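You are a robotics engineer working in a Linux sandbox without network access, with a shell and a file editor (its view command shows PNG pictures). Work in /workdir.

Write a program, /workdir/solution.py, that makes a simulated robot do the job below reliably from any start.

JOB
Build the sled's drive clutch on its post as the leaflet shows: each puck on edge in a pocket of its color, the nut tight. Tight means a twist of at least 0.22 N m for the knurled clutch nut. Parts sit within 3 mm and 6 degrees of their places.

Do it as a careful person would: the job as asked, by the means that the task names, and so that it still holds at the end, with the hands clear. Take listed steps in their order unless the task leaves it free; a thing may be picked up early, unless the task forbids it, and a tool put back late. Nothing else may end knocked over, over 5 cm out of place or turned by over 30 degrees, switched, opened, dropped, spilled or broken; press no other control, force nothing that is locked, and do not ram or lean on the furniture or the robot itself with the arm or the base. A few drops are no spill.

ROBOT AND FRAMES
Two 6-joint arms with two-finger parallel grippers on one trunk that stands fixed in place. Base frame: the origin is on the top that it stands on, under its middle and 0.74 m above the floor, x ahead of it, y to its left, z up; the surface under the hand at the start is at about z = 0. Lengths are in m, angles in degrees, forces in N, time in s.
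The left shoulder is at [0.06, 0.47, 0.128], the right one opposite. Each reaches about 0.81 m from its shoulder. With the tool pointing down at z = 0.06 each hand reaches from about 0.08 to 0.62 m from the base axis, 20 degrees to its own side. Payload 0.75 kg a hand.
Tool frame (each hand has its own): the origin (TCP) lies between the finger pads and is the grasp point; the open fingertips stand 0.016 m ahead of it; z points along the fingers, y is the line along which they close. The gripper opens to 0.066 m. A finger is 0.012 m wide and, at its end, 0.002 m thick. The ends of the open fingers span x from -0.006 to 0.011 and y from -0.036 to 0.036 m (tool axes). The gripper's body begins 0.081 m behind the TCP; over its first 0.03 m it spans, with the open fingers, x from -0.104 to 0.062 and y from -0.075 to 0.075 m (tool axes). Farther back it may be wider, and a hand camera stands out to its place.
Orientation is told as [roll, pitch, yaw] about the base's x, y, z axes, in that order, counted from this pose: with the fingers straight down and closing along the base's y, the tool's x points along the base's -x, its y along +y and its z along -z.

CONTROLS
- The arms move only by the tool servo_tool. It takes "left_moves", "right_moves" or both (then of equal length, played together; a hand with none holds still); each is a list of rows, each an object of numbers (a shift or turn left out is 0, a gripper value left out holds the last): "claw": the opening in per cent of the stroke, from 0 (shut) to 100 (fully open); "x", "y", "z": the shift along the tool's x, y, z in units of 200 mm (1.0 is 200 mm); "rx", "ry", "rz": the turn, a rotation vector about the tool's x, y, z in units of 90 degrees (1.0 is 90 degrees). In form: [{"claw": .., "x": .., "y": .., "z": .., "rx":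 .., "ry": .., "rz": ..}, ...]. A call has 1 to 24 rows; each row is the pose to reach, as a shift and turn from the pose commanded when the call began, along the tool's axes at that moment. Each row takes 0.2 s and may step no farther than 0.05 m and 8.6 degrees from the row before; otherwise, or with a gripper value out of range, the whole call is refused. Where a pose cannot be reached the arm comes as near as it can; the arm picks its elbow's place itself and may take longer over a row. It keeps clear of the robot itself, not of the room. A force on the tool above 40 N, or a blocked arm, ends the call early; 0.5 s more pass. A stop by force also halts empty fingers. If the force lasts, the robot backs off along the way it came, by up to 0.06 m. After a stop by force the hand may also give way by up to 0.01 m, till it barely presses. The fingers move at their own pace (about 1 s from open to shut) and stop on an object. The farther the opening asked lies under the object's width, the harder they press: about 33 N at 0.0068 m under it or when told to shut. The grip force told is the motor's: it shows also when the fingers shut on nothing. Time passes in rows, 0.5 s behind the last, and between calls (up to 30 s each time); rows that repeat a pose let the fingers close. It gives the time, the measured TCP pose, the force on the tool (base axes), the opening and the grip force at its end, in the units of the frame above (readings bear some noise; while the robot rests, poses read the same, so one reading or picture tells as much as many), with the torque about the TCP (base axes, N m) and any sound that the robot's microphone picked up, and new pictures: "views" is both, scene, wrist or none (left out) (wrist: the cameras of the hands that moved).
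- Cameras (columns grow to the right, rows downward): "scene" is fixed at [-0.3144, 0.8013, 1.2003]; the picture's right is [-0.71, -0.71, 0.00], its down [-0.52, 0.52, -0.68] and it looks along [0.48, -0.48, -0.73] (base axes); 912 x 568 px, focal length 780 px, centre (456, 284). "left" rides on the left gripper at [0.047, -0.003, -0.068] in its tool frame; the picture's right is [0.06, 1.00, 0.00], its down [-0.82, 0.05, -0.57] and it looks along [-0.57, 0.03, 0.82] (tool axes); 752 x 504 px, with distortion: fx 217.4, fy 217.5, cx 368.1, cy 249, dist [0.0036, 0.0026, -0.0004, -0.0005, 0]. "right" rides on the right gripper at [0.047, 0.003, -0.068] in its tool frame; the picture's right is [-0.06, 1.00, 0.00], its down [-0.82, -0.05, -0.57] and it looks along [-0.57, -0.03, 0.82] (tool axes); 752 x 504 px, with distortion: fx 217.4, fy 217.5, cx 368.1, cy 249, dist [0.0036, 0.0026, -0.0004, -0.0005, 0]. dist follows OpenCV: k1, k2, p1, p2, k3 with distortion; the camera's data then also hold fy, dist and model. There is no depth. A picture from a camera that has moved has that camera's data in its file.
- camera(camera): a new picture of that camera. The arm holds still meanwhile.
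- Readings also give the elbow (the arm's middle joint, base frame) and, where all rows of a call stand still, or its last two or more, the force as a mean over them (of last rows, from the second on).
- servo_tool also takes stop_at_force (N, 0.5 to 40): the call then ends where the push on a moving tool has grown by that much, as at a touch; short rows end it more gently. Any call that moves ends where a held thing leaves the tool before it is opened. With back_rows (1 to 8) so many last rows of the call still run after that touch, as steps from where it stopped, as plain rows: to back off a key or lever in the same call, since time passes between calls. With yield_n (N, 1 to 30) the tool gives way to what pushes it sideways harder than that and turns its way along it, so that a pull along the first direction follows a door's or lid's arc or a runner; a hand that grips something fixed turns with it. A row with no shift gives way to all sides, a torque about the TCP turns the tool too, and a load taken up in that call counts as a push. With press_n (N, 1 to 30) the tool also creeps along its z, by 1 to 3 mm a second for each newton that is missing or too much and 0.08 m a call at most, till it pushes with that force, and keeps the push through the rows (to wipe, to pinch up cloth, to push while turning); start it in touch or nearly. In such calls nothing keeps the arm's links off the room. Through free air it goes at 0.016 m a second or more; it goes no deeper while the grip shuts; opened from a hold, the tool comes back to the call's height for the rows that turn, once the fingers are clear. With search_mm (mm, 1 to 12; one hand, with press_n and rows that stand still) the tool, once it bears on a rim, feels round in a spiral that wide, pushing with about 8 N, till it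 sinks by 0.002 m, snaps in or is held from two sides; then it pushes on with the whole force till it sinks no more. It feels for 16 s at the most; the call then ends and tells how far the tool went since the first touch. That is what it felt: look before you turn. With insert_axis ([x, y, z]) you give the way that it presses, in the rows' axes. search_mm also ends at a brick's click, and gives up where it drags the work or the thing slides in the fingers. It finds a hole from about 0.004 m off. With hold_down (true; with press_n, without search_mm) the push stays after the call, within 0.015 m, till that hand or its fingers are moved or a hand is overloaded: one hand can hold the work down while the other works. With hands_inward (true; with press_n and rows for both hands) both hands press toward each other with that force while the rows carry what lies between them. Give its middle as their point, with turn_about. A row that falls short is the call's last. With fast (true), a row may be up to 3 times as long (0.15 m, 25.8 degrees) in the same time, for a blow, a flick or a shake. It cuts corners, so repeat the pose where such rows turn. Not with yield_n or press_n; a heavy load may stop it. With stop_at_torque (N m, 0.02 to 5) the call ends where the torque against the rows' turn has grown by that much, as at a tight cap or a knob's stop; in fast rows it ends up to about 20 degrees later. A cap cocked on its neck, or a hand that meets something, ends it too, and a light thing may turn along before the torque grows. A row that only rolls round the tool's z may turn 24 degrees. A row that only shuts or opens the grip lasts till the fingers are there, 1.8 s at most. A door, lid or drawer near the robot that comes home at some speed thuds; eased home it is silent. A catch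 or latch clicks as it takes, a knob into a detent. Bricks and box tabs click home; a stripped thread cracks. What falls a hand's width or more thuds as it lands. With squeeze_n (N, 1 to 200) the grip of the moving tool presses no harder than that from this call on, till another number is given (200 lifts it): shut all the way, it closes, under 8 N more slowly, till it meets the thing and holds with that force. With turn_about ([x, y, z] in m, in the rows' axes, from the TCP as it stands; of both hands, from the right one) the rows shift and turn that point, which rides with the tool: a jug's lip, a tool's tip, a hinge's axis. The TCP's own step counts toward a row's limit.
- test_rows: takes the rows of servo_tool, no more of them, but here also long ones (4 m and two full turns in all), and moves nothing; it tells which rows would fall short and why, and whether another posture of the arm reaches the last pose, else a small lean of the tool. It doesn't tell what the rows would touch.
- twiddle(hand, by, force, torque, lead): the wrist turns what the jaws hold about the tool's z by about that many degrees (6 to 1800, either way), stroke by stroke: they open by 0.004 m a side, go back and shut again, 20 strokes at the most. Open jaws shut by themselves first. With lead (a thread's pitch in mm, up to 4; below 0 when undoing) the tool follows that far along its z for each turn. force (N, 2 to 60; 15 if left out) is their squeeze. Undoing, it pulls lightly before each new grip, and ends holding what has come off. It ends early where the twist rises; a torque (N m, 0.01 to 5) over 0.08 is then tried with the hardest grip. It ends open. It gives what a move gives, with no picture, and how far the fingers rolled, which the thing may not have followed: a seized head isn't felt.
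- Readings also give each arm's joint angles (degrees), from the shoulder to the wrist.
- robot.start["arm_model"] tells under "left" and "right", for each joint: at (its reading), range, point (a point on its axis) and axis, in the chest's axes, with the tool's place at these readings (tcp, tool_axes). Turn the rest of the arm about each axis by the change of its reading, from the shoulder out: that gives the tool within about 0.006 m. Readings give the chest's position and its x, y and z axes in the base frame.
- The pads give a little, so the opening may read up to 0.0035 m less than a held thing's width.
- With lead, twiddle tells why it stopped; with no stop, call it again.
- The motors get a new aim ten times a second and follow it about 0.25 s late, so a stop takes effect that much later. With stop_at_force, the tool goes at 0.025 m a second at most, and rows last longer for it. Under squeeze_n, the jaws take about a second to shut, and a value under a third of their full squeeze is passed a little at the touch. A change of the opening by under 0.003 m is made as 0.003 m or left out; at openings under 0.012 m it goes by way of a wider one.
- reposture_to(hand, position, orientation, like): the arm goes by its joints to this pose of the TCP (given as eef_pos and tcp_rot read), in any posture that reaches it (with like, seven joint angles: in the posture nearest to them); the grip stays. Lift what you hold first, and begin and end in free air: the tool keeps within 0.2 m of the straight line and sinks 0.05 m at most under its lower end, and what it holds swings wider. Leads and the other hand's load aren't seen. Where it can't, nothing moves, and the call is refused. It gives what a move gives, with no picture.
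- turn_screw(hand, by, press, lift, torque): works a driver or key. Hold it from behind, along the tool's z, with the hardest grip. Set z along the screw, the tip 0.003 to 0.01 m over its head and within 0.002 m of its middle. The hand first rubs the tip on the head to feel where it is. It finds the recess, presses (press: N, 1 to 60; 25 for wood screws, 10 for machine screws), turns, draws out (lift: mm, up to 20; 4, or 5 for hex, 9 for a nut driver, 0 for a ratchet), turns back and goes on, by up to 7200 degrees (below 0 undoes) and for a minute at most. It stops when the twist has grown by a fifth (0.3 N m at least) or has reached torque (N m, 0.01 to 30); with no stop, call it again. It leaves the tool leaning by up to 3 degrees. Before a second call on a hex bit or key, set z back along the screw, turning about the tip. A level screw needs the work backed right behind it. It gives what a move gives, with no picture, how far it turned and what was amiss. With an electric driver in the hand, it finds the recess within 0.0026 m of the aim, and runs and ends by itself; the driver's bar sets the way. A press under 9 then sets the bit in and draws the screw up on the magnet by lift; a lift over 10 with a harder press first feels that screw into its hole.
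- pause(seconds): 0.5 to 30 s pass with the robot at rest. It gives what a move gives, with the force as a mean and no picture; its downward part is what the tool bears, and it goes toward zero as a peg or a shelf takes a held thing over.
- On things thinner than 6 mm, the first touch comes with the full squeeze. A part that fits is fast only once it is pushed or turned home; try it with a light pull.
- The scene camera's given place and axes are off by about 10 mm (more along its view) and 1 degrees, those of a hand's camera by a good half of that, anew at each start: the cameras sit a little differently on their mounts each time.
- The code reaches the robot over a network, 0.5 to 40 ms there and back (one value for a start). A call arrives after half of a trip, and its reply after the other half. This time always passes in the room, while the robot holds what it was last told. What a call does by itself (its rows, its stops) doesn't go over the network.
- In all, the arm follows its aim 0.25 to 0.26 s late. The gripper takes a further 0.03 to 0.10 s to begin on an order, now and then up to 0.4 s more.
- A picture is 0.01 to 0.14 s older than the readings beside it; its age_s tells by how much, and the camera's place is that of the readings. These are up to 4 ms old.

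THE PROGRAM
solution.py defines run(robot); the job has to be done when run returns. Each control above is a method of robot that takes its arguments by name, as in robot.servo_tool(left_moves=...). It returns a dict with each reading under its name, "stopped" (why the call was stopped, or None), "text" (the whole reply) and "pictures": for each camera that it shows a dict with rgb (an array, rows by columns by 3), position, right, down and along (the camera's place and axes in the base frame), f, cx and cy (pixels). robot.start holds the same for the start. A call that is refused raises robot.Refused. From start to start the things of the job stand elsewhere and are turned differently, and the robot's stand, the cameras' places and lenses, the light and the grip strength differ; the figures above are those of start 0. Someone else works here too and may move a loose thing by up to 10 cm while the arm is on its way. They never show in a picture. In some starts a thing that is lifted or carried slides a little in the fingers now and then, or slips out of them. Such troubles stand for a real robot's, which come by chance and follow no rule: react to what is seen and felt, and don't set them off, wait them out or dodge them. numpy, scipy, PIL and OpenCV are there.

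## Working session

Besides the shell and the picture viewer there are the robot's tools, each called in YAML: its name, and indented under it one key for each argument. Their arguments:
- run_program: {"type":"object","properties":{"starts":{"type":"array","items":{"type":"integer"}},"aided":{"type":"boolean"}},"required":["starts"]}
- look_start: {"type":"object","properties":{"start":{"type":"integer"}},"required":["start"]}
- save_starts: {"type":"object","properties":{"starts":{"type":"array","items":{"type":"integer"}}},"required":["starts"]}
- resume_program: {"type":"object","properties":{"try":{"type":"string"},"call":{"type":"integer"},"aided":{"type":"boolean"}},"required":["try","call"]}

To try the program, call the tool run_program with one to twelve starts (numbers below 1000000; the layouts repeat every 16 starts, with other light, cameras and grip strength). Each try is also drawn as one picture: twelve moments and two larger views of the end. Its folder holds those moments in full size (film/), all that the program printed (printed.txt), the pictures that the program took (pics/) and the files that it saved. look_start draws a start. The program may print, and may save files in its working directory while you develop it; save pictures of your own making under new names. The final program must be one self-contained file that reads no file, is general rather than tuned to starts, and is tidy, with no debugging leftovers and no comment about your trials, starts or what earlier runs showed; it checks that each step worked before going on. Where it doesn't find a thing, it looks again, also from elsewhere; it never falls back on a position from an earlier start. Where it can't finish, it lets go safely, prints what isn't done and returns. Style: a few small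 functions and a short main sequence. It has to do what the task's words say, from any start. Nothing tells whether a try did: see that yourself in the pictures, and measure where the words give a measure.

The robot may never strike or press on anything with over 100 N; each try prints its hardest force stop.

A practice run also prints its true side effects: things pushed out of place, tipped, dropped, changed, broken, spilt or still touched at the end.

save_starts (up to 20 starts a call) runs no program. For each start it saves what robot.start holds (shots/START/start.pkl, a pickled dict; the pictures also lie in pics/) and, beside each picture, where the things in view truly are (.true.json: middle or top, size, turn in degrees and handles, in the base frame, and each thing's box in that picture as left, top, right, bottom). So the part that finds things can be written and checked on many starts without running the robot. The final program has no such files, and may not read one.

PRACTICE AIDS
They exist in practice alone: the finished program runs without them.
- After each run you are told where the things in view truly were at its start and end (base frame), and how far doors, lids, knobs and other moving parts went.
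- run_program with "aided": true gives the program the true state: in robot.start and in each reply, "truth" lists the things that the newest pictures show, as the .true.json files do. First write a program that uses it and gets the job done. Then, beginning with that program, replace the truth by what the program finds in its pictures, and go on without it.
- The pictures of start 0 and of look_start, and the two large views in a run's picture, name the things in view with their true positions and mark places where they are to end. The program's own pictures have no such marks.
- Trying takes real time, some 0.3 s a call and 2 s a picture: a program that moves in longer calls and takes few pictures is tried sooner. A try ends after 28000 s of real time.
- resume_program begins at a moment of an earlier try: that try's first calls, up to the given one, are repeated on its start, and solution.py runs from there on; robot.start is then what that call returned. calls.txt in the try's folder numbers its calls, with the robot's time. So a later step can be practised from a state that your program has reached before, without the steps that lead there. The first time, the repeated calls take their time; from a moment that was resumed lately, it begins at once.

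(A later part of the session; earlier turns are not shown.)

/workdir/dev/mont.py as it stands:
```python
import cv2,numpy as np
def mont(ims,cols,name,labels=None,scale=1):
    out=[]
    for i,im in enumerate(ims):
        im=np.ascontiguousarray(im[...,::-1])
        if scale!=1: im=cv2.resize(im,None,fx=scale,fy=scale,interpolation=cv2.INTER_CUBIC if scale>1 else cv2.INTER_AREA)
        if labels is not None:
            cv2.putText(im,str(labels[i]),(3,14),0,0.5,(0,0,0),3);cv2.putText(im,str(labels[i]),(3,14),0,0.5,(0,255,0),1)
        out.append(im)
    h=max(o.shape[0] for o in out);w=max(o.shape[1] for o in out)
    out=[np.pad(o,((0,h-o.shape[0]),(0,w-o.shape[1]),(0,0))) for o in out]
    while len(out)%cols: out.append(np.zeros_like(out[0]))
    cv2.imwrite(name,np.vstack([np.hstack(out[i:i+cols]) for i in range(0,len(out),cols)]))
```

```bash
cd /workdir; cat dev/src/40_bench.py dev/src/50_handle.py
```

```text
# ---------------------------------------------------------------- the bench

CARRY_HEIGHT = 0.2
STOCK = {POST: 1, BUSHING: 1, WHITE_WASHER: 1, SHEAVE: 1, SEAT: 2, SPRING: 1, RED_PUCK: 3, BLUE_PUCK: 3, COLLAR: 1,
         COVER: 1, STEEL_WASHER: 1, NUT: 1}
SURVEY = {"left": [(0.20, 0.50, 0), (0.40, 0.50, 15), (0.38, 0.20, 15), (0.28, 0.18, 0), (0.15, 0.18, 0)],  # x, y, lean
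          "right": [(0.38, -0.36, 25), (0.38, -0.15, 15), (0.28, -0.13, 0), (0.15, -0.18, 0), (0.27, -0.36, 0)]}
ROBOT_PARTS = [(0, 0, 0.055, 0.05), (0, 0, 0.03, 1), (0.06, 0.47, 0.11, 0.03), (0.06, -0.47, 0.11, 0.03)]


def block(xs, ys, depths):
    """Points that fill a box in the hand's frame (mm); depths count back from the fingertips."""
    ticks = [np.linspace(low, high, 1 + int(np.ceil((high - low) / 16))) for low, high in (xs, ys, depths)]
    return np.stack(np.meshgrid(*ticks), -1).reshape(-1, 3) * (MM, MM, -MM)


GRIPPER = np.vstack([block((-28, 22), (-85, 85), (97, 127)), block((-107, -28), (-22, 22), (111, 151)),
                     block((22, 62), (-22, 22), (72, 130)), block((-28, 22), (-22, 22), (143, 216))])
FINGER_BODY = np.vstack([block((-5 - 0.42 * depth, 5 + 0.27 * depth), (0, 2 + 0.5 * depth), (depth, depth))
                         for depth in range(0, 81, 16)])


def posts(cells, radius, top):
    return np.c_[cells[:, :2], np.tile((radius, top), (len(cells), 1))]


def clearance(points, obstacles, most=0.05):
    """How far these points keep from obstacles, which are upright cylinders: x, y, radius and top."""
    extent = most + obstacles[:, 2] + norm(np.ptp(points[:, :2], axis=0))
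    near = obstacles[norm(obstacles[:, :2] - points[0, :2], axis=1) < extent]
    beside = np.hypot(points[:, :1] - near[:, 0], points[:, 1:2] - near[:, 1]) - near[:, 2]
    return np.maximum(beside, points[:, 2:] - near[:, 3]).min(initial=most)


def room_for(arm, hand, opening, obstacles):
    """The clearance of the gripper, the arm and the fingers in this pose; the fingers may pass closer."""
    fingers = np.vstack([finger_points(FINGER_BODY, opening, side) for side in (-1, 1)])
    return min(clearance(carry(hand, GRIPPER), obstacles), clearance(carry(hand, fingers), obstacles) + 0.012,
               clearance(arm.forearm(hand), obstacles + (0, 0, 0.03, 0.03)))


class Bench:
    """The two arms and what is known of the things around them."""

    def __init__(self, robot):
        self.left, self.right = Arm(robot, "left"), Arm(robot, "right")
        self.busy = self.left                  # the arm that last set out
        self.things = []                       # the post and the parts that are still loose
        self.mounted = []                      # the parts on the post, placed in its frame
        self.lost_at = None                    # where a part may last have gone astray
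        self.handled = None                    # the kind of part that was picked up last
        self.intact = None                     # the last view of the post with all in order
        self.missed = []                       # things that a close look didn't find
        self.fixtures = np.array(ROBOT_PARTS)
        self.wood = np.zeros((0, 4))
        self.rail = np.pi / 2                  # the direction of the rail under the thin rings
        self.front = 0.42                      # up to this x, no leaflet is in a raised hand's way

    @property
    def post(self):
        return next(thing for thing in self.things if thing.part is POST)

    @property
    def stack(self):
        """The post and all that is on it, as (part, pose) pairs."""
        return [(POST, self.post.place)] + [(thing.part, self.post.place @ thing.place) for thing in self.mounted]

    def lacks(self, part):
        return sum(thing.part is part for thing in self.things + self.mounted) < STOCK[part]

    def obstacles(self, without=None, finished=False):
        """All that is in a hand's way now, or will be when the clutch is finished."""
        axis = self.post.spot[:2]
        rows = [(*axis, POST.radius, 0.036), (*axis, 12.5 * MM, POST.height)]
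        rows += [(*axis, 0.075, 0.12), (*axis, 0.026, 0.137)] * finished
        for thing in [Thing(*pair) for pair in self.stack[1:]] + self.things:
            if thing.part is SHEAVE and thing is not without:
                bottom, top = thing.heights
                rows += [(*thing.spot[:2], 0.075, bottom + POCKET[1, 2]), (*thing.spot[:2], 0.019, top),
                         posts(thing.spot + circle(0.072, 0, TURNS), 5 * MM, top)]
            elif thing.part is not POST and thing is not without:
                rows.append((*thing.spot[:2], thing.part.radius, thing.heights[1]))
        return np.vstack([self.fixtures] + rows)

    # ------------------------------------------------------------ getting about

    def travel(self, arm, goal, claw=None):
        """Up, back from the leaflets and the camera's pole, across, and down; the other arm makes way."""
        self.park(self.left if arm is self.right else self.right)
        self.busy = arm
        arm.move(*self.way(arm, goal), goal, claw=claw)

    def way(self, arm, goal):
        def lifted(hand, drawn_in=False):
            x, body = hand[0, 3], carry(hand, GRIPPER)[:, 0]
            shift = max(0, 0.19 - x, 0.08 - body.min()) - max(0, x - self.front, body.max() - self.front - 0.12)
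            return arm.within_reach(pose((shift * drawn_in, 0, max(0.0, CARRY_HEIGHT - hand[2, 3]))) @ hand)
        start = arm.hand
        if norm((inv(start) @ goal)[:3, 3]) < 0.05 and norm(turn_of(inv(start) @ goal)) < 5 * DEG:
            return []
        return [lifted(start), lifted(start, True), lifted(goal, True), lifted(goal)]

    def park(self, arm):
        rest = hand_pose((0.25, 0.9 * arm.shoulder[1], 0.28), 0)
        if norm(rest[:3, 3] - arm.hand[:3, 3]) > 0.03:
            arm.move(*self.way(arm, rest), rest, claw=FULL_OPENING)

    # ------------------------------------------------------------ looking about

    def survey(self):
        """Looks over the table with both hands, corrects their readings, and maps what stands there."""
        shots = {self.left: [], self.right: []}
        for arm in (self.right, self.left):
            for x, y, lean in SURVEY[arm.side]:
                self.park(self.left if arm is self.right else self.right)
                arm.move(hand_pose((x, y, 0.22), 0, lean * DEG))
                shots[arm].append((arm.picture(), arm.joints))
        self.take_stock(shots)
        self.find_missing()
        self.find_rail()

    def find_rail(self):
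        rings = np.array([thing.spot[:2] for thing in self.things if thing.part in THIN_RINGS])
        cells = self.wood[norm(self.wood[:, None, :2] - rings, axis=2).min(1) < 0.04, :2]
        points = np.vstack([rings, cells])
        self.rail = np.arctan2(*np.linalg.svd(points - points.mean(0))[2][0, ::-1])

    def take_stock(self, shots):
        for arm, taken in shots.items():
            arm.find_mount([picture for picture, _ in taken])
            self.level(arm, taken, 24 * MM)
        self.map_fixtures(shots)
        found = self.level(self.left, shots[self.left], 9 * MM)
        known = {thing.part: thing.spot for thing in self.vote(found)}
        self.things = self.vote(found + self.level(self.right, shots[self.right], 9 * MM, known))
        self.map_fixtures(shots)

    def level(self, arm, shots, rise, known=()):
        """Calibrates an arm by what its pictures show, and gives all that they show."""
        arm.sightings, found = [], []
        for shot in shots:
            view = arm.view_of(*shot)
            for thing in self.on_the_table(view, find_parts(view, RINGS + PUCKS * (rise < 0.01), rise)):
                found.append((view, thing))
                if thing.match > 0.5 and thing.part in RINGS:
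                    arm.note(view, thing, RAIL_TOP * (thing.part in THIN_RINGS), STOCK[thing.part] == 1 and thing.part)
        arm.calibrate(known)
        return [Thing(thing.part, arm.hand_at(view.joints) @ inv(view.hand) @ thing.place, thing.match)
                for view, thing in found]

    def on_the_table(self, view, things):
        """Leaves out a leaflet's drawings, the idler's hub and the parts on the post."""
        covers = self.stack if self.mounted else []
        return [thing for thing in things if clearance(thing.spot[None] + UP * 0.02, self.fixtures) > 0.015
                and not np.any(hidden(view, thing.spot[None], covers))]

    def miss(self, thing, how):
        self.things.remove(thing)
        self.missed.append(thing)
        raise Mishap(f"the {thing.part.name} {how}")

    def add_missing(self, things):
        for thing in sorted(things, key=lambda thing: -thing.match):
            misses = sum(other.part is thing.part and thing.overlaps(other) for other in self.missed)
            taken = any(thing.overlaps(other) for other in self.things if other.part is not POST)
            if thing.match > 0.42 and self.lacks(thing.part) and misses < 3 and not taken:
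                self.things.append(thing)
                LOG("found", thing)

    def look_at(self, spot):
        """Looks down on a spot from the nearer hand and adds what was missing."""
        arm = self.left if spot[1] > 0 else self.right
        lean = np.clip(1.3 * (spot[0] - 0.2), 0, 28 * DEG)
        hand = arm.within_reach(hand_pose(spot + (-0.25 * np.tan(lean), 0, CARRY_HEIGHT), 0, lean))
        if arm.reaches(hand, -DEG) and room_for(arm, hand, FULL_OPENING, self.fixtures) > 0.02:
            self.travel(arm, hand, FULL_OPENING)
            view = arm.look()
            self.add_missing(self.on_the_table(view, find_parts(view, RINGS + PUCKS, 9 * MM)))
            for part in filter(self.lacks, STOCK if self.lost_at is not None else ()):
                known = self.obstacles() if part in THIN_RINGS else np.vstack([self.obstacles(), self.wood])
                self.add_missing(find_fallen(view, part, known))

    def look_on_post(self):
        """Looks from all sides whether the part handled last hangs on the post or lies on top of the clutch."""
        def is_new(thing):     # the clutch's own rims fit many a ring, but they showed before, too
            now, before = (measure(view, part, thing.place, 3 * MM, 3 * MM, self.stack) for view in (views[0], self.intact))
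            LOG("new", views[0], thing, now, before)
            return now.match > before.match + 0.12
        arm, part, foot, views = self.left, self.handled, self.post.spot, []
        mounted = [thing.part for thing in self.mounted]
        floors = (0.12,) if COVER in mounted else (0.079, 0.091, 0.108) if SHEAVE in mounted else (0.028,)
        around = foot + circle(0.047, np.array(floors)[:, None], TURNS[::4]).reshape(-1, 3)
        along = foot + UP * np.arange(floors[0], POST.height, 0.008)[:, None]
        sides = [hand_pose(foot + UP * CARRY_HEIGHT, arm.bearing(foot) + turn * DEG) for turn in (120, -120, 0)]
        for hand in [self.intact.hand] + sides:
            if self.lacks(part):
                self.travel(arm, hand, FULL_OPENING)
                views.append(arm.look())
                found = [identify(views[-1], part, *where, self.stack) for where in ((along, 8 * MM), (around, 0.022))]
                LOG("caught", views[-1], found[0]); LOG("caught", views[-1], found[1])
                self.add_missing([thing for thing in found if merit(views[-1], thing, self.stack) > 0.4 and is_new(thing)])

    def find_missing(self):
        """Looks where a part went astray, or at the table's far side, then ever farther off till none is missing."""
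        near = np.array([self.front + 0.1, -0.2, 0]) if self.lost_at is None else self.lost_at
        spots = [np.array([x, y, 0]) for x in (0.13, 0.3, 0.47, 0.64) for y in (-0.5, -0.3, -0.1, 0.1, 0.3, 0.55)]
        looks = [(norm(spot - near), partial(self.look_at, spot)) for spot in [near] + spots]
        if self.handled:
            looks.append((norm(self.post.spot - near), self.look_on_post))
        for _, look in sorted(looks, key=lambda pair: pair[0]):
            if any(map(self.lacks, STOCK)):
                look()
        for part in filter(self.lacks, STOCK):
            raise Trouble(f"the {part.name} can't be found")

    def map_fixtures(self, shots):
        feet, teal, wood = map_table([arm.view_of(*shot) for arm, taken in shots.items() for shot in taken])
        leaflets = [posts(feet + (back, 0, 0), 8 * MM, min(0.3, 3 * back)) for back in np.arange(0.008, 0.21, 0.016)]
        self.fixtures = np.vstack([ROBOT_PARTS, posts(teal, 0.012, 0.045), *leaflets])
        for thing in self.things:
            wood = wood[(norm(wood - thing.spot, axis=1) > thing.part.radius + 0.025) | (thing.part.colour != WARM)]
        self.wood = posts(wood, 8 * MM, RAIL_TOP)
        self.front = feet[:, 0].min(initial=0.6) - 0.03

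    @staticmethod
    def vote(found):
        """Merges sightings into things; each spot goes to the part that most pictures vouch for."""
        merged, kept = [], []
        for thing in found:
            same = [other for other in found if other.part is thing.part and other.overlaps(thing)]
            if thing.match == max(other.match for other in same):
                merged.append(Thing(thing.part, thing.place, sum(other.match - 0.25 for other in same)))
        for thing in without_rivals(merged):
            if sum(other.part is thing.part for other in kept) < STOCK[thing.part]:
                kept.append(thing)
        return kept


# ---------------------------------------------------------------- picking up and putting down

HOVER = 0.03          # of the fingertips over a part, for the last look
ENOUGH_ROOM = 8 * MM
ANY_LEAN = (0, 10, 20, 30)
STEEP_LEANS = np.arange(-45, 71) * DEG     # for setting right what lies askew


def jaws_for(thing):
    return min(FULL_OPENING, thing.width + 0.02)


def corner(hand):
    """How far the lower corners of the fingertips lie under their middle."""
    return abs(hand[2, 0]) * 5 * MM


def on_rail(thing):
    return thing.part in THIN_RINGS and not thing.askew and thing.middle[2] > 0.6 * RAIL_TOP


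def grip_pose(thing, yaw, lean):
    """A thing that lies askew is taken across its waist; a thin ring on the table with the fingertips on the table."""
    bottom, top = thing.heights
    hand = hand_pose(thing.spot + UP * (top - thing.part.depth), yaw, lean)
    if thing.askew:
        hand = hand_pose(carry(thing.place, UP * thing.part.waist), yaw, lean) @ pose(UP * 6 * MM)
        return raised(hand, max(0.0, bottom + corner(hand) + MM - hand[2, 3]))
    if thing.part in THIN_RINGS:
        return raised(hand, corner(hand) / 2 if on_rail(thing) else bottom + corner(hand) - hand[2, 3])
    return hand


def over(thing, hand, height):
    """The hand's pose, raised till the fingertips are this high over the thing."""
    return raised(hand, max(thing.part.depth, thing.heights[1] - hand[2, 3]) + height)


def grip_yaw(thing, wanted):
    """The nearest yaw that suits: any for what lies flat, a puck on edge by its faces, all else across its axis."""
    x, y = thing.place[:2, 2]
    if np.hypot(x, y) < np.sin(8 * DEG):
        return wanted
    yaw = np.arctan2(y, x) + np.pi / 2 * (not thing.askew)
    return yaw + np.pi * np.round((wanted - yaw) / np.pi)


def righting(held):
    """The hand's lean at which a held part is tipped the least, and how awkward it is to set it down so."""
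    x, _, z = held.place[:3, 2]
    cost = 60 * held.part.tilt(-x * np.sin(STEEP_LEANS) - z * np.cos(STEEP_LEANS)) + 20 * STEEP_LEANS ** 2
    return STEEP_LEANS[np.argmin(cost)], cost.min()


def best_grip(bench, arm, thing, leans, finished=False):
    """The room at the best grip of a thing (below 0 if there is none), and the hand's yaw and lean for it."""
    options, bearing = [(-1.0, -1.0, -1.0, 0.0, 0.0)], arm.bearing(thing.spot)
    obstacles = bench.obstacles(thing, finished)
    if clearance(thing.spot[None], bench.wood) > 0:
        obstacles = np.vstack([obstacles, bench.wood])
    for yaw in {grip_yaw(thing, bearing + turn * DEG) for turn in range(-150, 151, 10)}:
        if on_rail(thing) and thing.part.radius * abs(np.cos(yaw - bench.rail)) < 18 * MM:
            continue        # the fingertips would meet the rail's ridges
        for lean in np.array(range(-40, 41, 10) if thing.askew else leans) * DEG:
            hand = grip_pose(thing, yaw, lean)
            if arm.reaches(hand, 8 * DEG) and arm.reaches(over(thing, hand, HOVER)):
                room = room_for(arm, hand, jaws_for(thing), obstacles)
                strain = 12 * abs(lean) + 2 * abs(yaw - bearing) + 30 * max(0, 40 * DEG - arm.joints_for(hand)[2])
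                strain += thing.askew and righting(Thing(thing.part, inv(hand) @ thing.place))[1]
                options.append((min(room, ENOUGH_ROOM), min(room, 0.02) - strain * MM, room, yaw, lean))
    return max(options)[2:]


def look_closely(bench, arm, thing):
    """Measures anew where a thing is and how it lies."""
    view, part = arm.look(), thing.part
    seen = measure(view, part, thing.place, 0.02, 0.012, bench.stack)
    if seen.match < 0.6 or seen.askew:
        other = identify(view, part, [thing.spot, thing.spot + UP * thing.heights[0]], 0.02, bench.stack)
        seen = other if merit(view, other, bench.stack) > merit(view, seen, bench.stack) + 0.05 else seen
    LOG("seen", view, seen)
    as_expected = seen.match > 0.45 and not seen.askew and norm(seen.middle - thing.middle) < 0.012
    if not (as_expected or merit(view, seen, bench.stack) > 0.45 or is_plausible(view, seen)):
        bench.miss(thing, "isn't where it was")
    thing.place = seen.place
    if part.reversible and seen.place[2, 2] < 0:
        thing.place = seen.place @ pose(UP * 2 * part.middle) @ about(0, np.pi)


def pick_up(bench, arm, thing, leans):
    """Takes a thing after a close look at it, unless that look calls for another plan; tells whether it did."""
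    room, yaw, lean = best_grip(bench, arm, thing, leans)
    if room < 0:
        bench.miss(thing, "has no room around it")
    bench.travel(arm, over(thing, grip_pose(thing, yaw, lean), HOVER), jaws_for(thing))
    expected = copy(thing)
    look_closely(bench, arm, thing)
    if norm(thing.spot - expected.spot) > 0.015 or thing.askew != expected.askew or abs(grip_yaw(thing, yaw) - yaw) > 0.2:
        return False
    grip = grip_pose(thing, grip_yaw(thing, yaw), lean)
    arm.move(over(thing, grip, 0), step=8 * MM)
    arm.settle(over(thing, grip, 0), 1.2 * MM)
    if thing.part in THIN_RINGS and not thing.askew and not on_rail(thing):
        arm.touch_down(grip, 4 * MM)
    else:
        arm.move(grip, step=4 * MM, touching=True)
    if not closes_on(arm, thing):
        bench.miss(thing, "isn't between the fingers")
    arm.held, arm.grip, bench.handled = Thing(thing.part, inv(arm.hand) @ thing.place), arm.opening, thing.part
    arm.held.place[1, 3] -= arm.held.middle[1]
    LOG("gripped", arm, arm.held)
    bench.things.remove(thing)
    arm.move(raised(grip, HOVER), step=8 * MM)
    return True


def closes_on(arm, thing):
    arm.set_jaws(0)
    return abs(arm.opening - thing.width + 1.2 * MM) < 3.5 * MM


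def check_hold(arm, view, most_swing=90, covers=()):
    """Measures anew how the part sits in the fingers: it may have slid, or swung about the line between them."""
    held, part, fits = arm.held, arm.held.part, []
    view, frame = view.showing(part), view.hand @ pose(held.middle)
    shifts = grid((8 * MM, 0.7 * MM), (0, 1), (15 * MM, MM)) @ view.hand[:3, :3].T
    for swing in sorted(range(-most_swing, most_swing + 1, 15), key=abs):
        guess = frame @ about(1, swing * DEG) @ inv(frame) @ view.hand @ held.place
        place, match = fit(view, part.outline, guess, frame, [4 * MM, 0.7 * MM, 4 * MM, DEG, 5 * DEG, DEG],
                           best_shift(view, part.outline, guess, shifts, covers, toll=25)[0], covers)
        fits.append(Thing(part, place, match))
        fits[-1].match -= (swing != 0) * (0.06 + 0.1 * is_side_on(view, fits[-1]))
        if fits[0].match > 0.5 or abs(held.place[1, 2]) > 0.5:
            break
    seen = max(fits, key=lambda thing: thing.match)
    LOG("held", view, held, seen.place, seen.match)
    if seen.match < 0.28 or not arm.holds:
        raise Mishap(f"the {part.name} doesn't show in the fingers")
    held.place = inv(view.hand) @ seen.place


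def let_go(arm, margin, height):
    """Opens the fingers by a margin and lifts them to a height."""
    if arm.held and arm.held.part.wide:
        arm.bias = np.zeros(6)         # the load is off the arm
    arm.follow([arm.joints], touching=True)
    arm.set_jaws(arm.opening + margin)
    arm.held = None
    arm.move(arm.within_reach(raised(arm.hand, max(0.0, height - arm.hand[2, 3]))), step=8 * MM)


def set_down_pose(held, spot, yaw, lean):
    """The hand's pose at which the held part, or else the hand, first meets the table at this spot."""
    hand = hand_pose(spot, yaw, lean)
    bottom = Thing(held.part, hand @ held.place).heights[0]
    return raised(hand, -min(bottom, -corner(hand), carry(hand, GRIPPER)[:, 2].min() - 5 * MM))


def free_spot(bench, arm):
    """A hand pose that sets the held part right on clear table, where the left hand can take it at any later time."""
    held, obstacles = arm.held, np.vstack([bench.obstacles(finished=True), bench.wood])
    leans = (0, 20 * DEG) if abs(held.place[1, 2]) > 0.5 else righting(held)[:1]
    spots = grid((0.18, 0.015), (0.42, 0.015), (0, 1)) + (0.27, 0.26, 0)
    effort = np.max([abs(norm(spots - each.shoulder * (1, 1, 0), axis=1) - 0.37) for each in (arm, bench.left)], 0)
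    for spot in spots[np.argsort(effort + 0.1 * norm(spots - bench.post.spot, axis=1) * (arm is bench.left))]:
        if clearance(spot[None] - UP, obstacles, 1) < held.part.radius + 0.03:
            continue
        for turn, lean in product(sorted(range(-150, 151, 30), key=abs), leans):
            hand = set_down_pose(held, spot, arm.bearing(spot) + turn * DEG, lean)
            thing = Thing(held.part, hand @ held.place)
            if (arm.reaches(hand, 15 * DEG) and arm.reaches(raised(hand, 0.1))
                    and room_for(arm, hand, arm.opening + 0.02, obstacles) > 2 * ENOUGH_ROOM
                    and best_grip(bench, bench.left, thing, leans_for(held.part)[:3], True)[0] > 2 * ENOUGH_ROOM):
                return hand
    raise Trouble(f"no free spot for the {held.part.name}")


def set_aside(bench, arm):
    hand = free_spot(bench, arm)
    bench.travel(arm, raised(hand, 0.025))
    arm.touch_down(hand, 7 * MM)
    LOG("aside", arm, arm.held, hand)
    thing = Thing(arm.held.part, arm.hand @ arm.held.place)
    thing.place = raised(thing.place, -thing.heights[0])
    let_go(arm, 0.014, thing.heights[1] + HOVER)
    bench.things.append(thing)


def bring_near(bench, thing):
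    """Sets a thing right within the left hand's reach, with whichever hand has more room at it."""
    arm = max((bench.left, bench.right), key=lambda arm: min(0.012, best_grip(bench, arm, thing, ANY_LEAN)[0]))
    if pick_up(bench, arm, thing, ANY_LEAN):
        set_aside(bench, arm)


def leans_for(part):
    return (0,) if part in (NUT, SHEAVE) + THIN_RINGS else ANY_LEAN if part in PUCKS else (0, 10, 20)


def fetch(bench, part):
    """Gets a part of this kind into the left hand, the way it goes into the clutch."""
    bench.find_missing()
    for _ in range(9):
        thing = max((thing for thing in bench.things if thing.part is part), key=lambda thing: thing.spot[1])
        if thing.askew or best_grip(bench, bench.left, thing, leans_for(part))[0] < ENOUGH_ROOM:
            bring_near(bench, thing)
        elif pick_up(bench, bench.left, thing, leans_for(part)):
            return
    raise Mishap(f"the {part.name} can't be brought into the left hand")


def clear_around_post(bench):
    """Moves away the parts that the growing clutch would wall in."""
    bench.find_missing()
    for thing in 3 * [thing for thing in bench.things if thing.part not in (POST, BUSHING, WHITE_WASHER, SHEAVE)]:
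        if thing in bench.things and all(best_grip(bench, arm, thing, ANY_LEAN, True)[0] < ENOUGH_ROOM
                                         for arm in (bench.left, bench.right)):
            bring_near(bench, thing)
```

```bash
cd /workdir; cat dev/src/60_build.py; cat dev/wrap.py; cat dev/off.py; cat dev/resume.py
```

```text
# ---------------------------------------------------------------- building

class Step:
    """A part's way into the clutch: its place there, the rim that it must pass and how low the fingertips may go."""

    def __init__(self, part, seat, rim, lowest=0, pocket=None):
        self.part, self.seat, self.rim, self.lowest = part, seat * MM, rim * MM, lowest * MM
        self.place = pose(UP * self.seat)
        if part in PUCKS:
            self.place = about(2, 60 * DEG * pocket) @ pose((PUCK_ORBIT, 0, self.seat)) @ about(0, np.pi / 2)


STEPS = [Step(BUSHING, 36, 132, 63), Step(WHITE_WASHER, 58, 132, 121), Step(SHEAVE, 62, 132),
         Step(SEAT, 80, 113, 102), Step(SPRING, 84, 113, 96), Step(SEAT, 108, 113),
         *[Step(PUCKS[pocket % 2], 94, 105, pocket=pocket) for pocket in range(6)],
         Step(COLLAR, 112.5, 132), Step(COVER, 116, 132), Step(STEEL_WASHER, 132, 153, 133), Step(NUT, 149, 153)]
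SHEAVE_SEAT, NUT_SEAT, PITCH = STEPS[2].seat, 136 * MM, 2 * MM
OVER_POST = 0.172
WRIST_END = 160 * DEG
TIGHT, TIGHT_ENOUGH = 0.36, 0.28      # N m as read at the wrist, whose own friction takes up to 0.05 of it


def find_pockets(bench, view, covers):
    """Turns the post's frame so that the sheave's red pockets lie on its x axis and at 120 and 240 degrees."""
    degrees = np.arange(360)
    ring = carry(bench.post.place, circle(0.0635, SHEAVE_SEAT + POCKET[1, 2], degrees * DEG))
    kind = view.colours(ring)[0]
    seen = (kind >= 0) & ~hidden(view, ring, covers)
    pattern = 1.0 * ((degrees + 11) % 120 < 23) - ((degrees + 71) % 120 < 23)
    turns = np.arange(-60, 60)
    misfit = [np.sum(abs(np.roll(pattern, turn) - (kind == RED) + (kind == BLUE))[seen]) for turn in turns]
    bench.post.place = bench.post.place @ about(2, np.median(turns[misfit < np.min(misfit) + 3]) * DEG)


def sight_stack(bench, view, height, doubt):
    """Measures where the post's axis is at this height, and how the sheave's pockets are turned."""
    parts, held = [thing.part for thing in bench.mounted], bench.left.held
    pieces = [(POST.outline, np.eye(4))]
    pieces += [(thing.part.outline, thing.place) for thing in bench.mounted if thing.part not in (SEAT, SPRING) + PUCKS]
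    if SHEAVE in parts:
        pieces += [(lambda eye: box_outline(POCKET, eye), pose(UP * SHEAVE_SEAT, UP * 60 * DEG * k)) for k in range(6)]
    covers = bench.stack + ([(held.part, view.hand @ held.place)] if held else [])
    if SHEAVE in parts and COVER not in parts and doubt > 2 * MM:
        find_pockets(bench, view, covers)
    guess, outline = bench.post.place, joined(pieces)
    step = max(0.7 * MM, doubt / 12)
    shift = best_shift(view, outline, guess, grid((doubt, step), (doubt, step), (doubt / 2, 3 * step)), covers)[0]
    place, match = fit(view, outline, guess, raised(guess, height), [doubt] * 3 + [doubt * 2] * 2 + [3 * DEG], shift, covers)
    LOG("stack", view, place, match, height)
    if match < 0.3:
        raise Mishap("the post doesn't show clearly")
    bench.post.place = pose(carry(place, UP * height) - UP * height) @ about(2, np.arctan2(place[1, 0], place[0, 0]))
    return Thing(POST, place)


def study_post(bench):
    """Looks at the post from all sides, to correct the left arm's readings where they matter most."""
    arm = bench.left
    for turn, lean, back in ((0, 20, 0.01), (-130, 0, 0.02), (-60, 15, 0.01), (60, 15, 0.01), (130, 0, 0.02), (0, 0, 0)):
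        yaw = arm.bearing(bench.post.spot) + turn * DEG
        hand = hand_pose(bench.post.spot + circle(-back, OVER_POST, yaw), yaw, lean * DEG)
        if arm.reaches(hand):
            bench.travel(arm, hand, FULL_OPENING)
            view = bench.intact = arm.look()
            arm.note(view, sight_stack(bench, view, 0.12, 0.02), 0, POST)
            arm.calibrate()
            bench.post.place = pose(carry(arm.hand @ inv(view.hand), bench.post.place[:3, 3] + UP * 0.12) - UP * 0.12)


def yaw_for(bench, step):
    """The hand's yaw for a step: with a puck it faces the post, or away from it where the wrist can't."""
    spot = carry(bench.post.place, step.place[:3, 3])
    if step.part not in PUCKS:
        return bench.left.bearing(spot)
    inward = np.arctan2(*(bench.post.spot - spot)[1::-1])
    return inward + np.pi * (np.cos(inward - bench.left.bearing(spot)) < np.cos(WRIST_END - 5 * DEG))


def holding_at(bench, step, yaw, height, beyond=0.0):
    """The hand's pose that holds the part over its place at this height, or a little beyond it."""
    held = bench.left.held
    position = carry(bench.post.place, step.place[:3, 3] + UP * (height - step.seat)) + circle(beyond, 0, yaw)
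    if held.part in PUCKS:
        return hand_pose(position, yaw) @ pose(-held.place[:3, 3])
    heading = -held.place[0, :3]
    return pose(position) @ about(2, yaw - np.arctan2(heading[1], heading[0])) @ inv(held.place)


def bring_to_rim(bench, step, at):
    """Lines the held part up over the rim, by a look from above and another from close by."""
    arm, is_ring = bench.left, step.part not in PUCKS
    for height, beyond, doubt in ((OVER_POST, 0.03 * is_ring, 6 * MM), (step.rim + 6 * MM, 0, 1.5 * MM)):
        if height == OVER_POST:
            bench.travel(arm, at(height + 8 * MM, beyond))
        arm.move(at(OVER_POST, beyond), at(height, beyond), step=6 * MM)
        view = arm.look()
        if is_ring or height == OVER_POST:
            check_hold(arm, view)
        if is_ring and not -10 * DEG < righting(arm.held)[0] < 28 * DEG:
            raise Mishap(f"the {step.part.name} has swung in the fingers")
        if not step.part.wide:
            sight_stack(bench, view, step.rim, doubt)
        LOG("sighted", bench, view, arm.held, step)
    arc = (step.rim - arm.shoulder[2]) / norm((bench.post.spot - arm.shoulder)[:2])     # of the dip that follows
    arm.settle(at(step.rim + 5 * MM, -8 * MM * arc * is_ring), 0.5 * MM)
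    LOG("settled", bench, arm, arm.held, step)


def thread(bench, step, at):
    """Lowers the held ring over the rim and down the post. A thin one would bind in the fingers, so it slides down."""
    arm = bench.left
    bring_to_rim(bench, step, at)
    before, lowest = arm.held.place, max(step.seat - 3 * MM, step.lowest - at(0)[2, 3] + bench.post.place[2, 3])
    entered = at(max(lowest, step.rim - 11 * MM))
    arm.dip_to(entered)
    view = arm.look()
    LOG("through", bench, view, arm.held, step)
    check_hold(arm, view, 15, bench.stack[:1])
    if angle_between(arm.held.place[:3, 2], before[:3, 2]) > 9 * DEG or arm.hand[2, 3] > entered[2, 3] + 8 * MM:
        raise Mishap(f"the {step.part.name} has caught on the post")
    arm.held.place = before
    if lowest < step.rim - 14 * MM:
        arm.move(at(lowest), step=4 * MM, touching=True)
    LOG("low", bench, arm, arm.held, step)
    if arm.hand[2, 3] > at(max(lowest, step.seat) + 8 * MM)[2, 3]:
        raise Mishap(f"the {step.part.name} doesn't go down")
    let_go(arm, 0.013, OVER_POST + 0.01)


def sink_puck(bench, step, at):
    """Lowers the held puck into its pocket and lets go of it; if it meets the pocket's wall, it is lined up again."""
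    arm = bench.left
    for _ in range(4):
        bring_to_rim(bench, step, at)
        arm.dip_to(at(step.seat - MM))
        LOG("low", bench, arm, arm.held, step)
        if arm.hand[2, 3] < at(step.seat + 5 * MM)[2, 3]:
            return let_go(arm, 9 * MM, OVER_POST)
        arm.move(at(OVER_POST), step=8 * MM)
    raise Mishap(f"the {step.part.name} doesn't go into its pocket")


def shows_last_part(bench, view):
    """Whether a view shows the part that was mounted last in its place."""
    with suppress(Mishap):
        sight_stack(bench, view, 0.12, 5 * MM)
    *covers, (part, seat) = bench.stack
    spread = [2 * MM, 2 * MM, (0.5 if part in PUCKS else 2) * MM] + [3 * DEG] * 3
    seen = Thing(part, *fit(view, part.outline, seat, pose(seat[:3, 3]), spread, covers=covers))
    LOG("seated", view, seen, seat, seen.place, seen.match)
    shows = seen.match > (0.4 if colour_share(view, seen, covers) > 0.4 else 0.55)
    if part is WHITE_WASHER:        # it is faint against the post's disc or lost in its glare, but hides the bushing
        glare = np.mean(sample(view.image, view.project(carry(seat, circle(0.026, 0, TURNS)))) > 235)
        shows = seen.match > 0.25 * (1 - glare) and colour_share(view, Thing(*covers[-1]), covers[:1]) < 0.15
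    return shows and norm((seen.place - seat)[:3, 3]) < 3.5 * MM and angle_between(seen.place[:3, 2], seat[:3, 2]) < 9 * DEG


def is_seated(bench, step, sunk=0.0):
    """Looks whether a part lies in its place, from up to three sides, and if so counts it as mounted."""
    arm, rank = bench.left, STEPS.index(step)
    bench.mounted[rank:] = [Thing(step.part, raised(step.place, -sunk))]
    for turn in (0, 40, -40):
        hand = hand_pose(Thing(*bench.stack[-1]).spot + UP * OVER_POST, yaw_for(bench, step) + turn * DEG)
        if arm.reaches(hand):
            bench.travel(arm, hand, FULL_OPENING)
            view = arm.look()
            if shows_last_part(bench, view):
                bench.intact = view
                return True
    del bench.mounted[rank:]
    return False


def mount(bench, step):
    """Puts a part in its place. One that went astray over the post may be there already."""
    del bench.mounted[STEPS.index(step):]
    astray = bench.handled is step.part and bench.lacks(step.part)
    if astray and norm(bench.lost_at - bench.post.spot) < 0.1 and is_seated(bench, step):
        return
    fetch(bench, step.part)
    (sink_puck if step.part in PUCKS else thread)(bench, step, partial(holding_at, bench, step, yaw_for(bench, step)))
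    if not is_seated(bench, step):
        raise Mishap(f"the {step.part.name} isn't in its place")


def grip_nut(bench, nut):
    """Winds the open hand back over the nut and takes it anew, with the wrist's axis on the post's."""
    arm, height = bench.left, nut.place[2, 3] + 5 * MM
    yaw = arm.bearing(bench.post.spot) + WRIST_END
    hand = hand_pose(bench.post.place[:3, 3] + UP * height, yaw) @ pose((TIPS[0, 3], 0, 0))
    arm.move(raised(arm.hand, OVER_POST + 5 * MM - arm.hand[2, 3]), raised(hand, OVER_POST + 5 * MM - height), claw=0.058)
    arm.move(hand, step=5 * MM)
    arm.settle(hand, 0.8 * MM)
    if not closes_on(arm, nut):
        raise Mishap("the nut isn't between the fingers")


def turn_nut(arm, nut, snug):
    """One stroke, till the nut is tight, the fingers slip or the wrist is at its end; gives the twists read."""
    start, twists = (arm.hand @ inv(TIPS))[:2, 3], [0.0]
    while (arm.command[5] < WRIST_END - 5 * DEG and np.mean(twists[-2:]) < TIGHT
           and sum(twist > 0.22 for twist in twists) < 12 and norm((arm.hand @ inv(TIPS))[:2, 3] - start) < 8 * MM):
        stride = min((5 if snug or max(twists[-4:]) > 0.13 else 30) * DEG, WRIST_END - arm.command[5])
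        arm.roll_by(stride)
        twists.append(arm.reply["left_wrist_torque"][2])
        nut.place = pose(UP * max(NUT_SEAT, nut.place[2, 3] - PITCH * stride / (2 * np.pi)))
    LOG("stroke", arm, twists, start)
    return twists


def tighten(bench, step):
    """Screws the nut down. A weak grip slips before the twist is ample; then several strokes must show enough."""
    arm, nut, highest = bench.left, bench.mounted[-1], [0.0]
    for _ in range(18):
        grip_nut(bench, nut)
        twists = turn_nut(arm, nut, highest[-1] > 0.2)
        highest.append(np.mean(sorted(twists)[-2:]))
        let_go(arm, 0.02, OVER_POST)
        if np.mean(twists[-2:]) >= TIGHT or sum(twist > TIGHT_ENOUGH for twist in highest) == 4:
            if is_seated(bench, step, step.seat - NUT_SEAT):
                return
            raise Trouble("the nut is tight before it is down")
    raise Trouble("the nut doesn't get tight")


# ---------------------------------------------------------------- the job

def free_hands(bench):
    """After a mishap: lifts the busy hand and sets down what it still holds."""
    arm = bench.busy
    bench.lost_at = arm.hand[:3, 3] * (1, 1, 0)
    bench.left.reset()
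    bench.right.reset()
    if not arm.holds:
        arm.held = None
        arm.set_jaws(arm.opening + 0.013)
    arm.move(arm.within_reach(raised(arm.hand, max(0.0, CARRY_HEIGHT - arm.hand[2, 3]))), step=8 * MM)
    if arm.held:
        with suppress(Mishap):
            check_hold(arm, arm.look())
        set_aside(bench, arm)


def persist(bench, action, *details):
    """Does one step of the job; after a mishap it frees the hands and begins that step again."""
    for attempt in range(12):
        try:
            if attempt:
                free_hands(bench)
            return action(bench, *details)
        except (Mishap, bench.left.robot.Refused) as mishap:
            print(f"Mishap: {mishap}")
            LOG("MISHAP", mishap)
    raise Trouble("a step went wrong again and again")


def withdraw(bench):
    bench.park(bench.left)
    bench.park(bench.right)


def run(robot):
    bench = Bench(robot)
    try:
        for action in (Bench.survey, study_post, clear_around_post):
            persist(bench, action)
        build(bench)
        print("The clutch is built and its nut is tight.")
    except Trouble as trouble:
        undone = [step.part.name for step in STEPS[len(bench.mounted):]] + ["tightening the nut"]
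        print(f"Stopped, because {trouble}. Not done: {', '.join(undone)}.")
        with suppress(Trouble):
            persist(bench, free_hands)
    with suppress(Trouble):
        persist(bench, withdraw)


def build(bench):
    for step in STEPS[len(bench.mounted):]:
        LOG("checkpoint", bench, len(bench.mounted))
        persist(bench, mount, step)
    LOG("checkpoint", bench, len(bench.mounted))
    persist(bench, tighten, STEPS[-1])


# ---- development only
import pickle as _pickle, traceback as _tb, time as _time, io as _io, base64 as _b64, zlib as _z
np.set_printoptions(precision=1, suppress=True, linewidth=250)
_LINES = []
def _say(*a, loud=False):
    t = ' '.join(str(x) for x in a); _LINES.append(t)
    if loud: print(t[:300])
class _Rec:
    def __init__(s, robot):
        s._r = robot; s.Refused = robot.Refused; s.start = robot.start; s.log = []; s.n = globals().get("BASE", 0); s.truth = robot.start.get('truth'); s.t = 0; s.pics = 0
    def __getattr__(s, name):
        f = getattr(s._r, name)
        def g(**kw):
            r = f(**kw); s.n += 1
            if r.get('truth'): s.truth = r['truth']
            s.t = r.get('time', s.t)
            for p in r.get('pictures', {}).values(): s.pics += 1; p['index'] = s.pics
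            s.log.append((name, kw, {k: (v if k != 'pictures' else {c: {a: b for a, b in p.items() if a != 'rgb'} for c, p in v.items()}) for k, v in r.items()}))
            extra = [l for l in r['text'].split('\n') if not l.startswith(('time', 'left_', 'right_', 'chest', 'taken')) and 'joints allow a turn' not in l]
            extra = [l for l in extra if not l.startswith(('stop', 'the commanded'))]
            if extra or r['stopped']: _say('   !!', s.n, name, str(r['stopped'])[:110], [l[:260] for l in extra if not l.startswith(('stop', 'the commanded'))])
            return r
        return g
_views = []
_view_of = Arm.view_of
def _view_of2(self, picture, joints):
    v = _view_of(self, picture, joints); v.index = picture.get('index'); v._pic = picture
    _views.append(dict(index=v.index, side=self.side, joints=joints, camera=v.camera, hand=v.hand, opening=v.opening, grey=v.grey, truth=REC.truth, n=REC.n))
    return v
Arm.view_of = _view_of2
def _parts(): return {p.name: p for p in globals().values() if isinstance(p, Part)}
def _dumps(x):
    class P(_pickle.Pickler):
        def persistent_id(s, o):
            if isinstance(o, Part): return o.name
            if isinstance(o, _Rec): return 'robot'
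            if isinstance(o, View): return ('view', _pickle.dumps(({k: (np.uint8(x) if k == 'rgb' else x) for k, x in o._pic.items()}, o.camera, o.hand, o.opening, o.grey)))
            if isinstance(o, type) and o.__name__ in ('Thing', 'Arm', 'Bench', 'Step'): return 'class ' + o.__name__
            if isinstance(o, dict) and 'text' in o and 'stopped' in o: return 'reply'
    b = _io.BytesIO(); P(b).dump(x); return b.getvalue()
def _loads(b):
    class U(_pickle.Unpickler):
        def persistent_load(s, k):
            if isinstance(k, tuple):
                a = _pickle.loads(k[1]); v = View(*a); v.mask_fingers(); v._pic = a[0]; return v
            return REC if k == 'robot' else REC.start if k == 'reply' else globals()[k[6:]] if k.startswith('class ') else _parts()[k]
    return U(_io.BytesIO(b)).load()
_CHECK = {}; _EVENTS = []
def _true(part, near):
    words = part.name.split(); T = [t for t in REC.truth or [] if all(w in t['name'] for w in words)]
    if not T: return None
    return min(T, key=lambda t: norm(np.array(t['centre']) - near))
def _tt(part, near):
    t = _true(part, near)
    return '' if t is None else 'TRUE %s z%d tilt%d' % (np.round(np.array(t['centre'][:2]) * 1000).astype(int), round((t['centre'][2] if part in PUCKS else t['foot_top_z'][0]) * 1000), t['tilt'])
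def _rel(bench, part, near):
    t = _true(part, near); ref = [_true(p, bench.post.spot) for p in [m.part for m in bench.mounted if m.part in (BUSHING, WHITE_WASHER, SHEAVE, COLLAR)]]
    ref = [r['centre'][:2] for r in ref if r]
    if t is None: return ''
    post = np.round(np.array(ref[0] if ref else t['centre'][:2]) / .05 - (0, .6)) * .05 + (0, .03)
    return 'TRUE %s z%d tilt%d' % ((np.array(t['centre'][:2]) - post) * 1000, round((t['centre'][2] if part in PUCKS else t['foot_top_z'][0]) * 1000), t['tilt'])
def _mid(bench, place, part): return (carry(place, UP * (0 if part in PUCKS else part.height / 2)) - bench.post.place[:3, 3]) * 1000
def LOG(tag, *a):
    o = None
    if tag == 'checkpoint':
        _CHECK[a[1]] = (REC.n, _dumps(a)); o = ('=====', a[1], 'call', REC.n, 't', round(REC.t))
    elif tag == 'seen':
        v, t = a; o = ('#%d' % v.index, t.part.name, t.place[:3, 3] * 1000, 'tilt %d' % (np.arccos(np.clip(t.place[2, 2], -1, 1)) / DEG), 'm%.2f' % t.match, _tt(t.part, t.spot)); _EVENTS.append((tag, v.index, t.part.name, t.place))
    elif tag == 'gripped':
        arm, h = a; o = (arm.side, h.place[:3, 3] * 1000, 'open %.1f' % (arm.opening * 1000), 'tipz %.1f' % (arm.hand[2, 3] * 1000), 'lean %d' % round(angle_between(arm.hand[:3, 2], -UP) / DEG), 'F%d' % arm.reply[arm.side + '_grasp_force'])
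    elif tag == 'held':
        v, h, pl, m = a; new = inv(v.hand) @ pl; o = ('#%d' % v.index, 'shift', (new - h.place)[:3, 3] * 1000, 'turn', turn_of(new @ inv(h.place)) / DEG, 'm%.2f' % m, 'open %.1f' % (v.opening * 1000)); _EVENTS.append((tag, v.index, h.part.name, pl))
    elif tag == 'aside':
        arm, h, hand = a; o = (arm.side, hand[:3, 3] * 1000, 'got', arm.hand[:3, 3] * 1000, np.array(arm.reply[arm.side + '_contact_force']))
    elif tag == 'stack':
        v, pl, m, z = a; o = ('#%d' % v.index, carry(pl, UP * z) * 1000 - (0, 0, z * 1000), 'tilt', pl[:2, 2] / DEG, 'yaw %.1f' % (np.arctan2(pl[1, 0], pl[0, 0]) / DEG), 'm%.2f' % m); _EVENTS.append((tag, v.index, 'post', pl))
    elif tag in ('sighted', 'through', 'settled', 'low'):
        b, v, h, st = a; pl = v.hand @ h.place; P = b.post.place @ st.place
        o = ((inv(P) @ pl)[[0, 2], 3] * 1000 if h.part in PUCKS else _mid(b, pl, h.part)[:2], 'z%.1f' % ((pl - b.post.place)[2, 3] * 1000), 'tilt', (inv(P) @ pl)[:2, 2] / DEG, _rel(b, h.part, pl[:3, 3]) if tag in ('sighted', 'through') else 'call %d' % REC.n)
    elif tag == 'seated':
        v, st, seat, pl, m = a; o = ('#%d' % v.index, st.part.name, (pl - seat)[:3, 3] * 1000, 'a%.0f' % (angle_between(pl[:3, 2], seat[:3, 2]) / DEG), 'm%.2f' % m, _tt(st.part, pl[:3, 3])); _EVENTS.append((tag, v.index, st.part.name, pl))
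    elif tag == 'caught':
        v, t = a; o = ('#%d' % v.index, t.middle * 1000, 'tilt %d' % (np.arccos(np.clip(t.place[2, 2], -1, 1)) / DEG), 'm%.2f' % t.match, 'merit %.2f' % merit(v, t)); _EVENTS.append((tag, v.index, t.part.name, t.place))
    elif tag == 'new':
        v, t, now, before = a; o = (t.middle * 1000, 'now %.2f before %.2f' % (now.match, before.match))
    elif tag == 'found':
        t, = a; o = ('#%d' % REC.pics, t.part.name, t.middle * 1000, 'tilt %d' % (np.arccos(np.clip(t.place[2, 2], -1, 1)) / DEG), 'm%.2f' % t.match, _tt(t.part, t.spot)); _EVENTS.append((tag, REC.pics, t.part.name, t.place))
    elif tag == 'stroke':
        arm, tw, st = a; ax = (arm.hand @ inv(TIPS)); o = (' '.join('%.2f' % t for t in tw[1:]), 'roll %d' % (arm.joints[5] / DEG), 'drift', (ax[:2, 3] - st) * 1000, 'tipz %.1f' % (arm.hand[2, 3] * 1000))
        if REC.start.get('truth'): arm.picture(); t = _true(NUT, ax[:3, 3]); o += (t and (t['yaw'], t['foot_top_z'][0], t['tilt']),)
    elif tag == 'MISHAP': o = (REC.n, str(a[0])[:200])
    else: o = a
    _say(' ', tag, *o)
_run = run
_print = print
def run(robot):
    global REC
    REC = _Rec(robot); t0 = _time.process_time()
    try:
        if 'STATE' in globals(): resume(*_loads(_z.decompress(_b64.b64decode(STATE))))
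        else: _run(REC)
    except Exception as e: _say(_tb.format_exc()); print(repr(e))
    print('cpu', round(_time.process_time() - t0), 'calls', REC.n, 'time', round(REC.t), 'checkpoint', list(_CHECK)[-1:])
    open('dev.txt', 'w').write('\n'.join(_LINES) + '\n')
    _pickle.dump(dict(log=REC.log, views=_views, check=_CHECK, events=_EVENTS, start={k: v for k, v in robot.start.items() if k != 'pictures'}), open('log.pkl', 'wb'))
"""offline helpers: load the source and a run's views"""
import glob,pickle,os,sys
sys.path.insert(0,'/workdir/dev')
from mont import mont
for _f in sorted(glob.glob('/workdir/dev/src/*.py')): exec(compile(open(_f).read(),_f,'exec'))
LOG=lambda *a:None
np.set_printoptions(precision=2,suppress=True,linewidth=200)
class Run:
    def __init__(s,n):
        s.dir=glob.glob('/workdir/runs/%03d_*'%n)[0] if isinstance(n,int) else n
        d=pickle.load(open(s.dir+'/log.pkl','rb'));s.log=d['log'];s.views=d['views'];s.start=d['start'];s.d=d
        s.files=[f for f in sorted(glob.glob(s.dir+'/pics/*.png'),key=lambda f:int(os.path.basename(f).split('_')[0])) if not os.path.basename(f).startswith('000')]
        s.pics=[p for l in s.log for p in l[2].get('pictures',{}).values()]
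        s.files=s.files[-len(s.pics):]
        s.greys={};s.by={v['index']:v for v in s.views}
    def pic(s,i): return dict(s.pics[i-1],rgb=cv2.imread(s.files[i-1])[...,::-1].copy())
    def grey(s,side):
        if side not in s.greys: s.greys[side]=np.median([s.pic(v['index'])['rgb'][:200] for v in [v for v in s.views if v['side']==side][:5]],(0,1,2))
        return s.greys[side]
    def view(s,i):
        r=s.by[i];v=View(s.pic(i),r['camera'],r['hand'],r['opening'],r['grey'] if 'grey' in r else s.grey(r['side']));v.mask_fingers();v.joints=r['joints'];v.truth=r['truth'];v.side=r['side'];v.rgb=s.pic(i)['rgb'];v.index=i
        return v
def overlay(v,items,sc=3,pad=10,gamma=.7,box=None):
    """items: (outline, place[, covers])"""
    U=[v.project(carry(it[1],visible_edges(v,*it)[0])) for it in items]
    im=cv2.resize((255*(v.rgb/255)**gamma).astype(np.uint8),None,fx=sc,fy=sc,interpolation=cv2.INTER_CUBIC)
    for k,uv in enumerate(U):
        for p in (uv+.5)*sc-.5: cv2.circle(im,(int(round(p[0])),int(round(p[1]))),1,[(0,255,0),(255,0,255),(0,255,255)][k%3],-1)
    if box is None:
        u=np.vstack(U) if U and sum(map(len,U)) else np.array([[200,100],[550,300]]);box=[max(0,u[:,0].min()-pad),max(0,u[:,1].min()-pad),u[:,0].max()+pad,u[:,1].max()+pad]
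    return im[int(box[1]*sc):int(box[3]*sc),int(box[0]*sc):int(box[2]*sc)]
class FakeRobot:
    def __init__(s,start): s.start=start
    def reposture_to(s,**k): return s.start
def fake_arm(side,s=0):
    return Arm(FakeRobot(pickle.load(open(f'/workdir/shots/{s}/start.pkl','rb'))),side)
import io as _io
def load_bench(r,k):
    class U(pickle.Unpickler):
        def persistent_load(s,k):
            if isinstance(k,tuple):
                v=View(*pickle.loads(k[1]));v.mask_fingers();return v
            return None if k in('robot','reply') else globals()[k[6:]] if k.startswith('class ') else {p.name:p for p in RINGS+PUCKS}[k]
    return U(_io.BytesIO(r.d['check'][k][1])).load()[0]
"""resume.py RUNDIR CHECKPOINT [exp.py]: builds solution.py to go on from a checkpoint; prints the call number"""
import sys,pickle,zlib,base64,glob,py_compile
d=pickle.load(open(f'/workdir/runs/{sys.argv[1]}/log.pkl','rb'));key=int(sys.argv[2]) if sys.argv[2].isdigit() else sys.argv[2]
n,b=d['check'][key]
src=''.join(open(f).read() for f in sorted(glob.glob('/workdir/dev/src/*.py')))
src+='\nSTATE=%r\nBASE=%d\n'%(base64.b64encode(zlib.compress(b)).decode(),n)
src+=open(sys.argv[3]).read() if len(sys.argv)>3 else 'def resume(bench, name, *rest): build(bench)\n'
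open('/workdir/solution.py','w').write(src+open('/workdir/dev/wrap.py').read());py_compile.compile('/workdir/solution.py',doraise=True)
print('call',n,list(d['check']))
```

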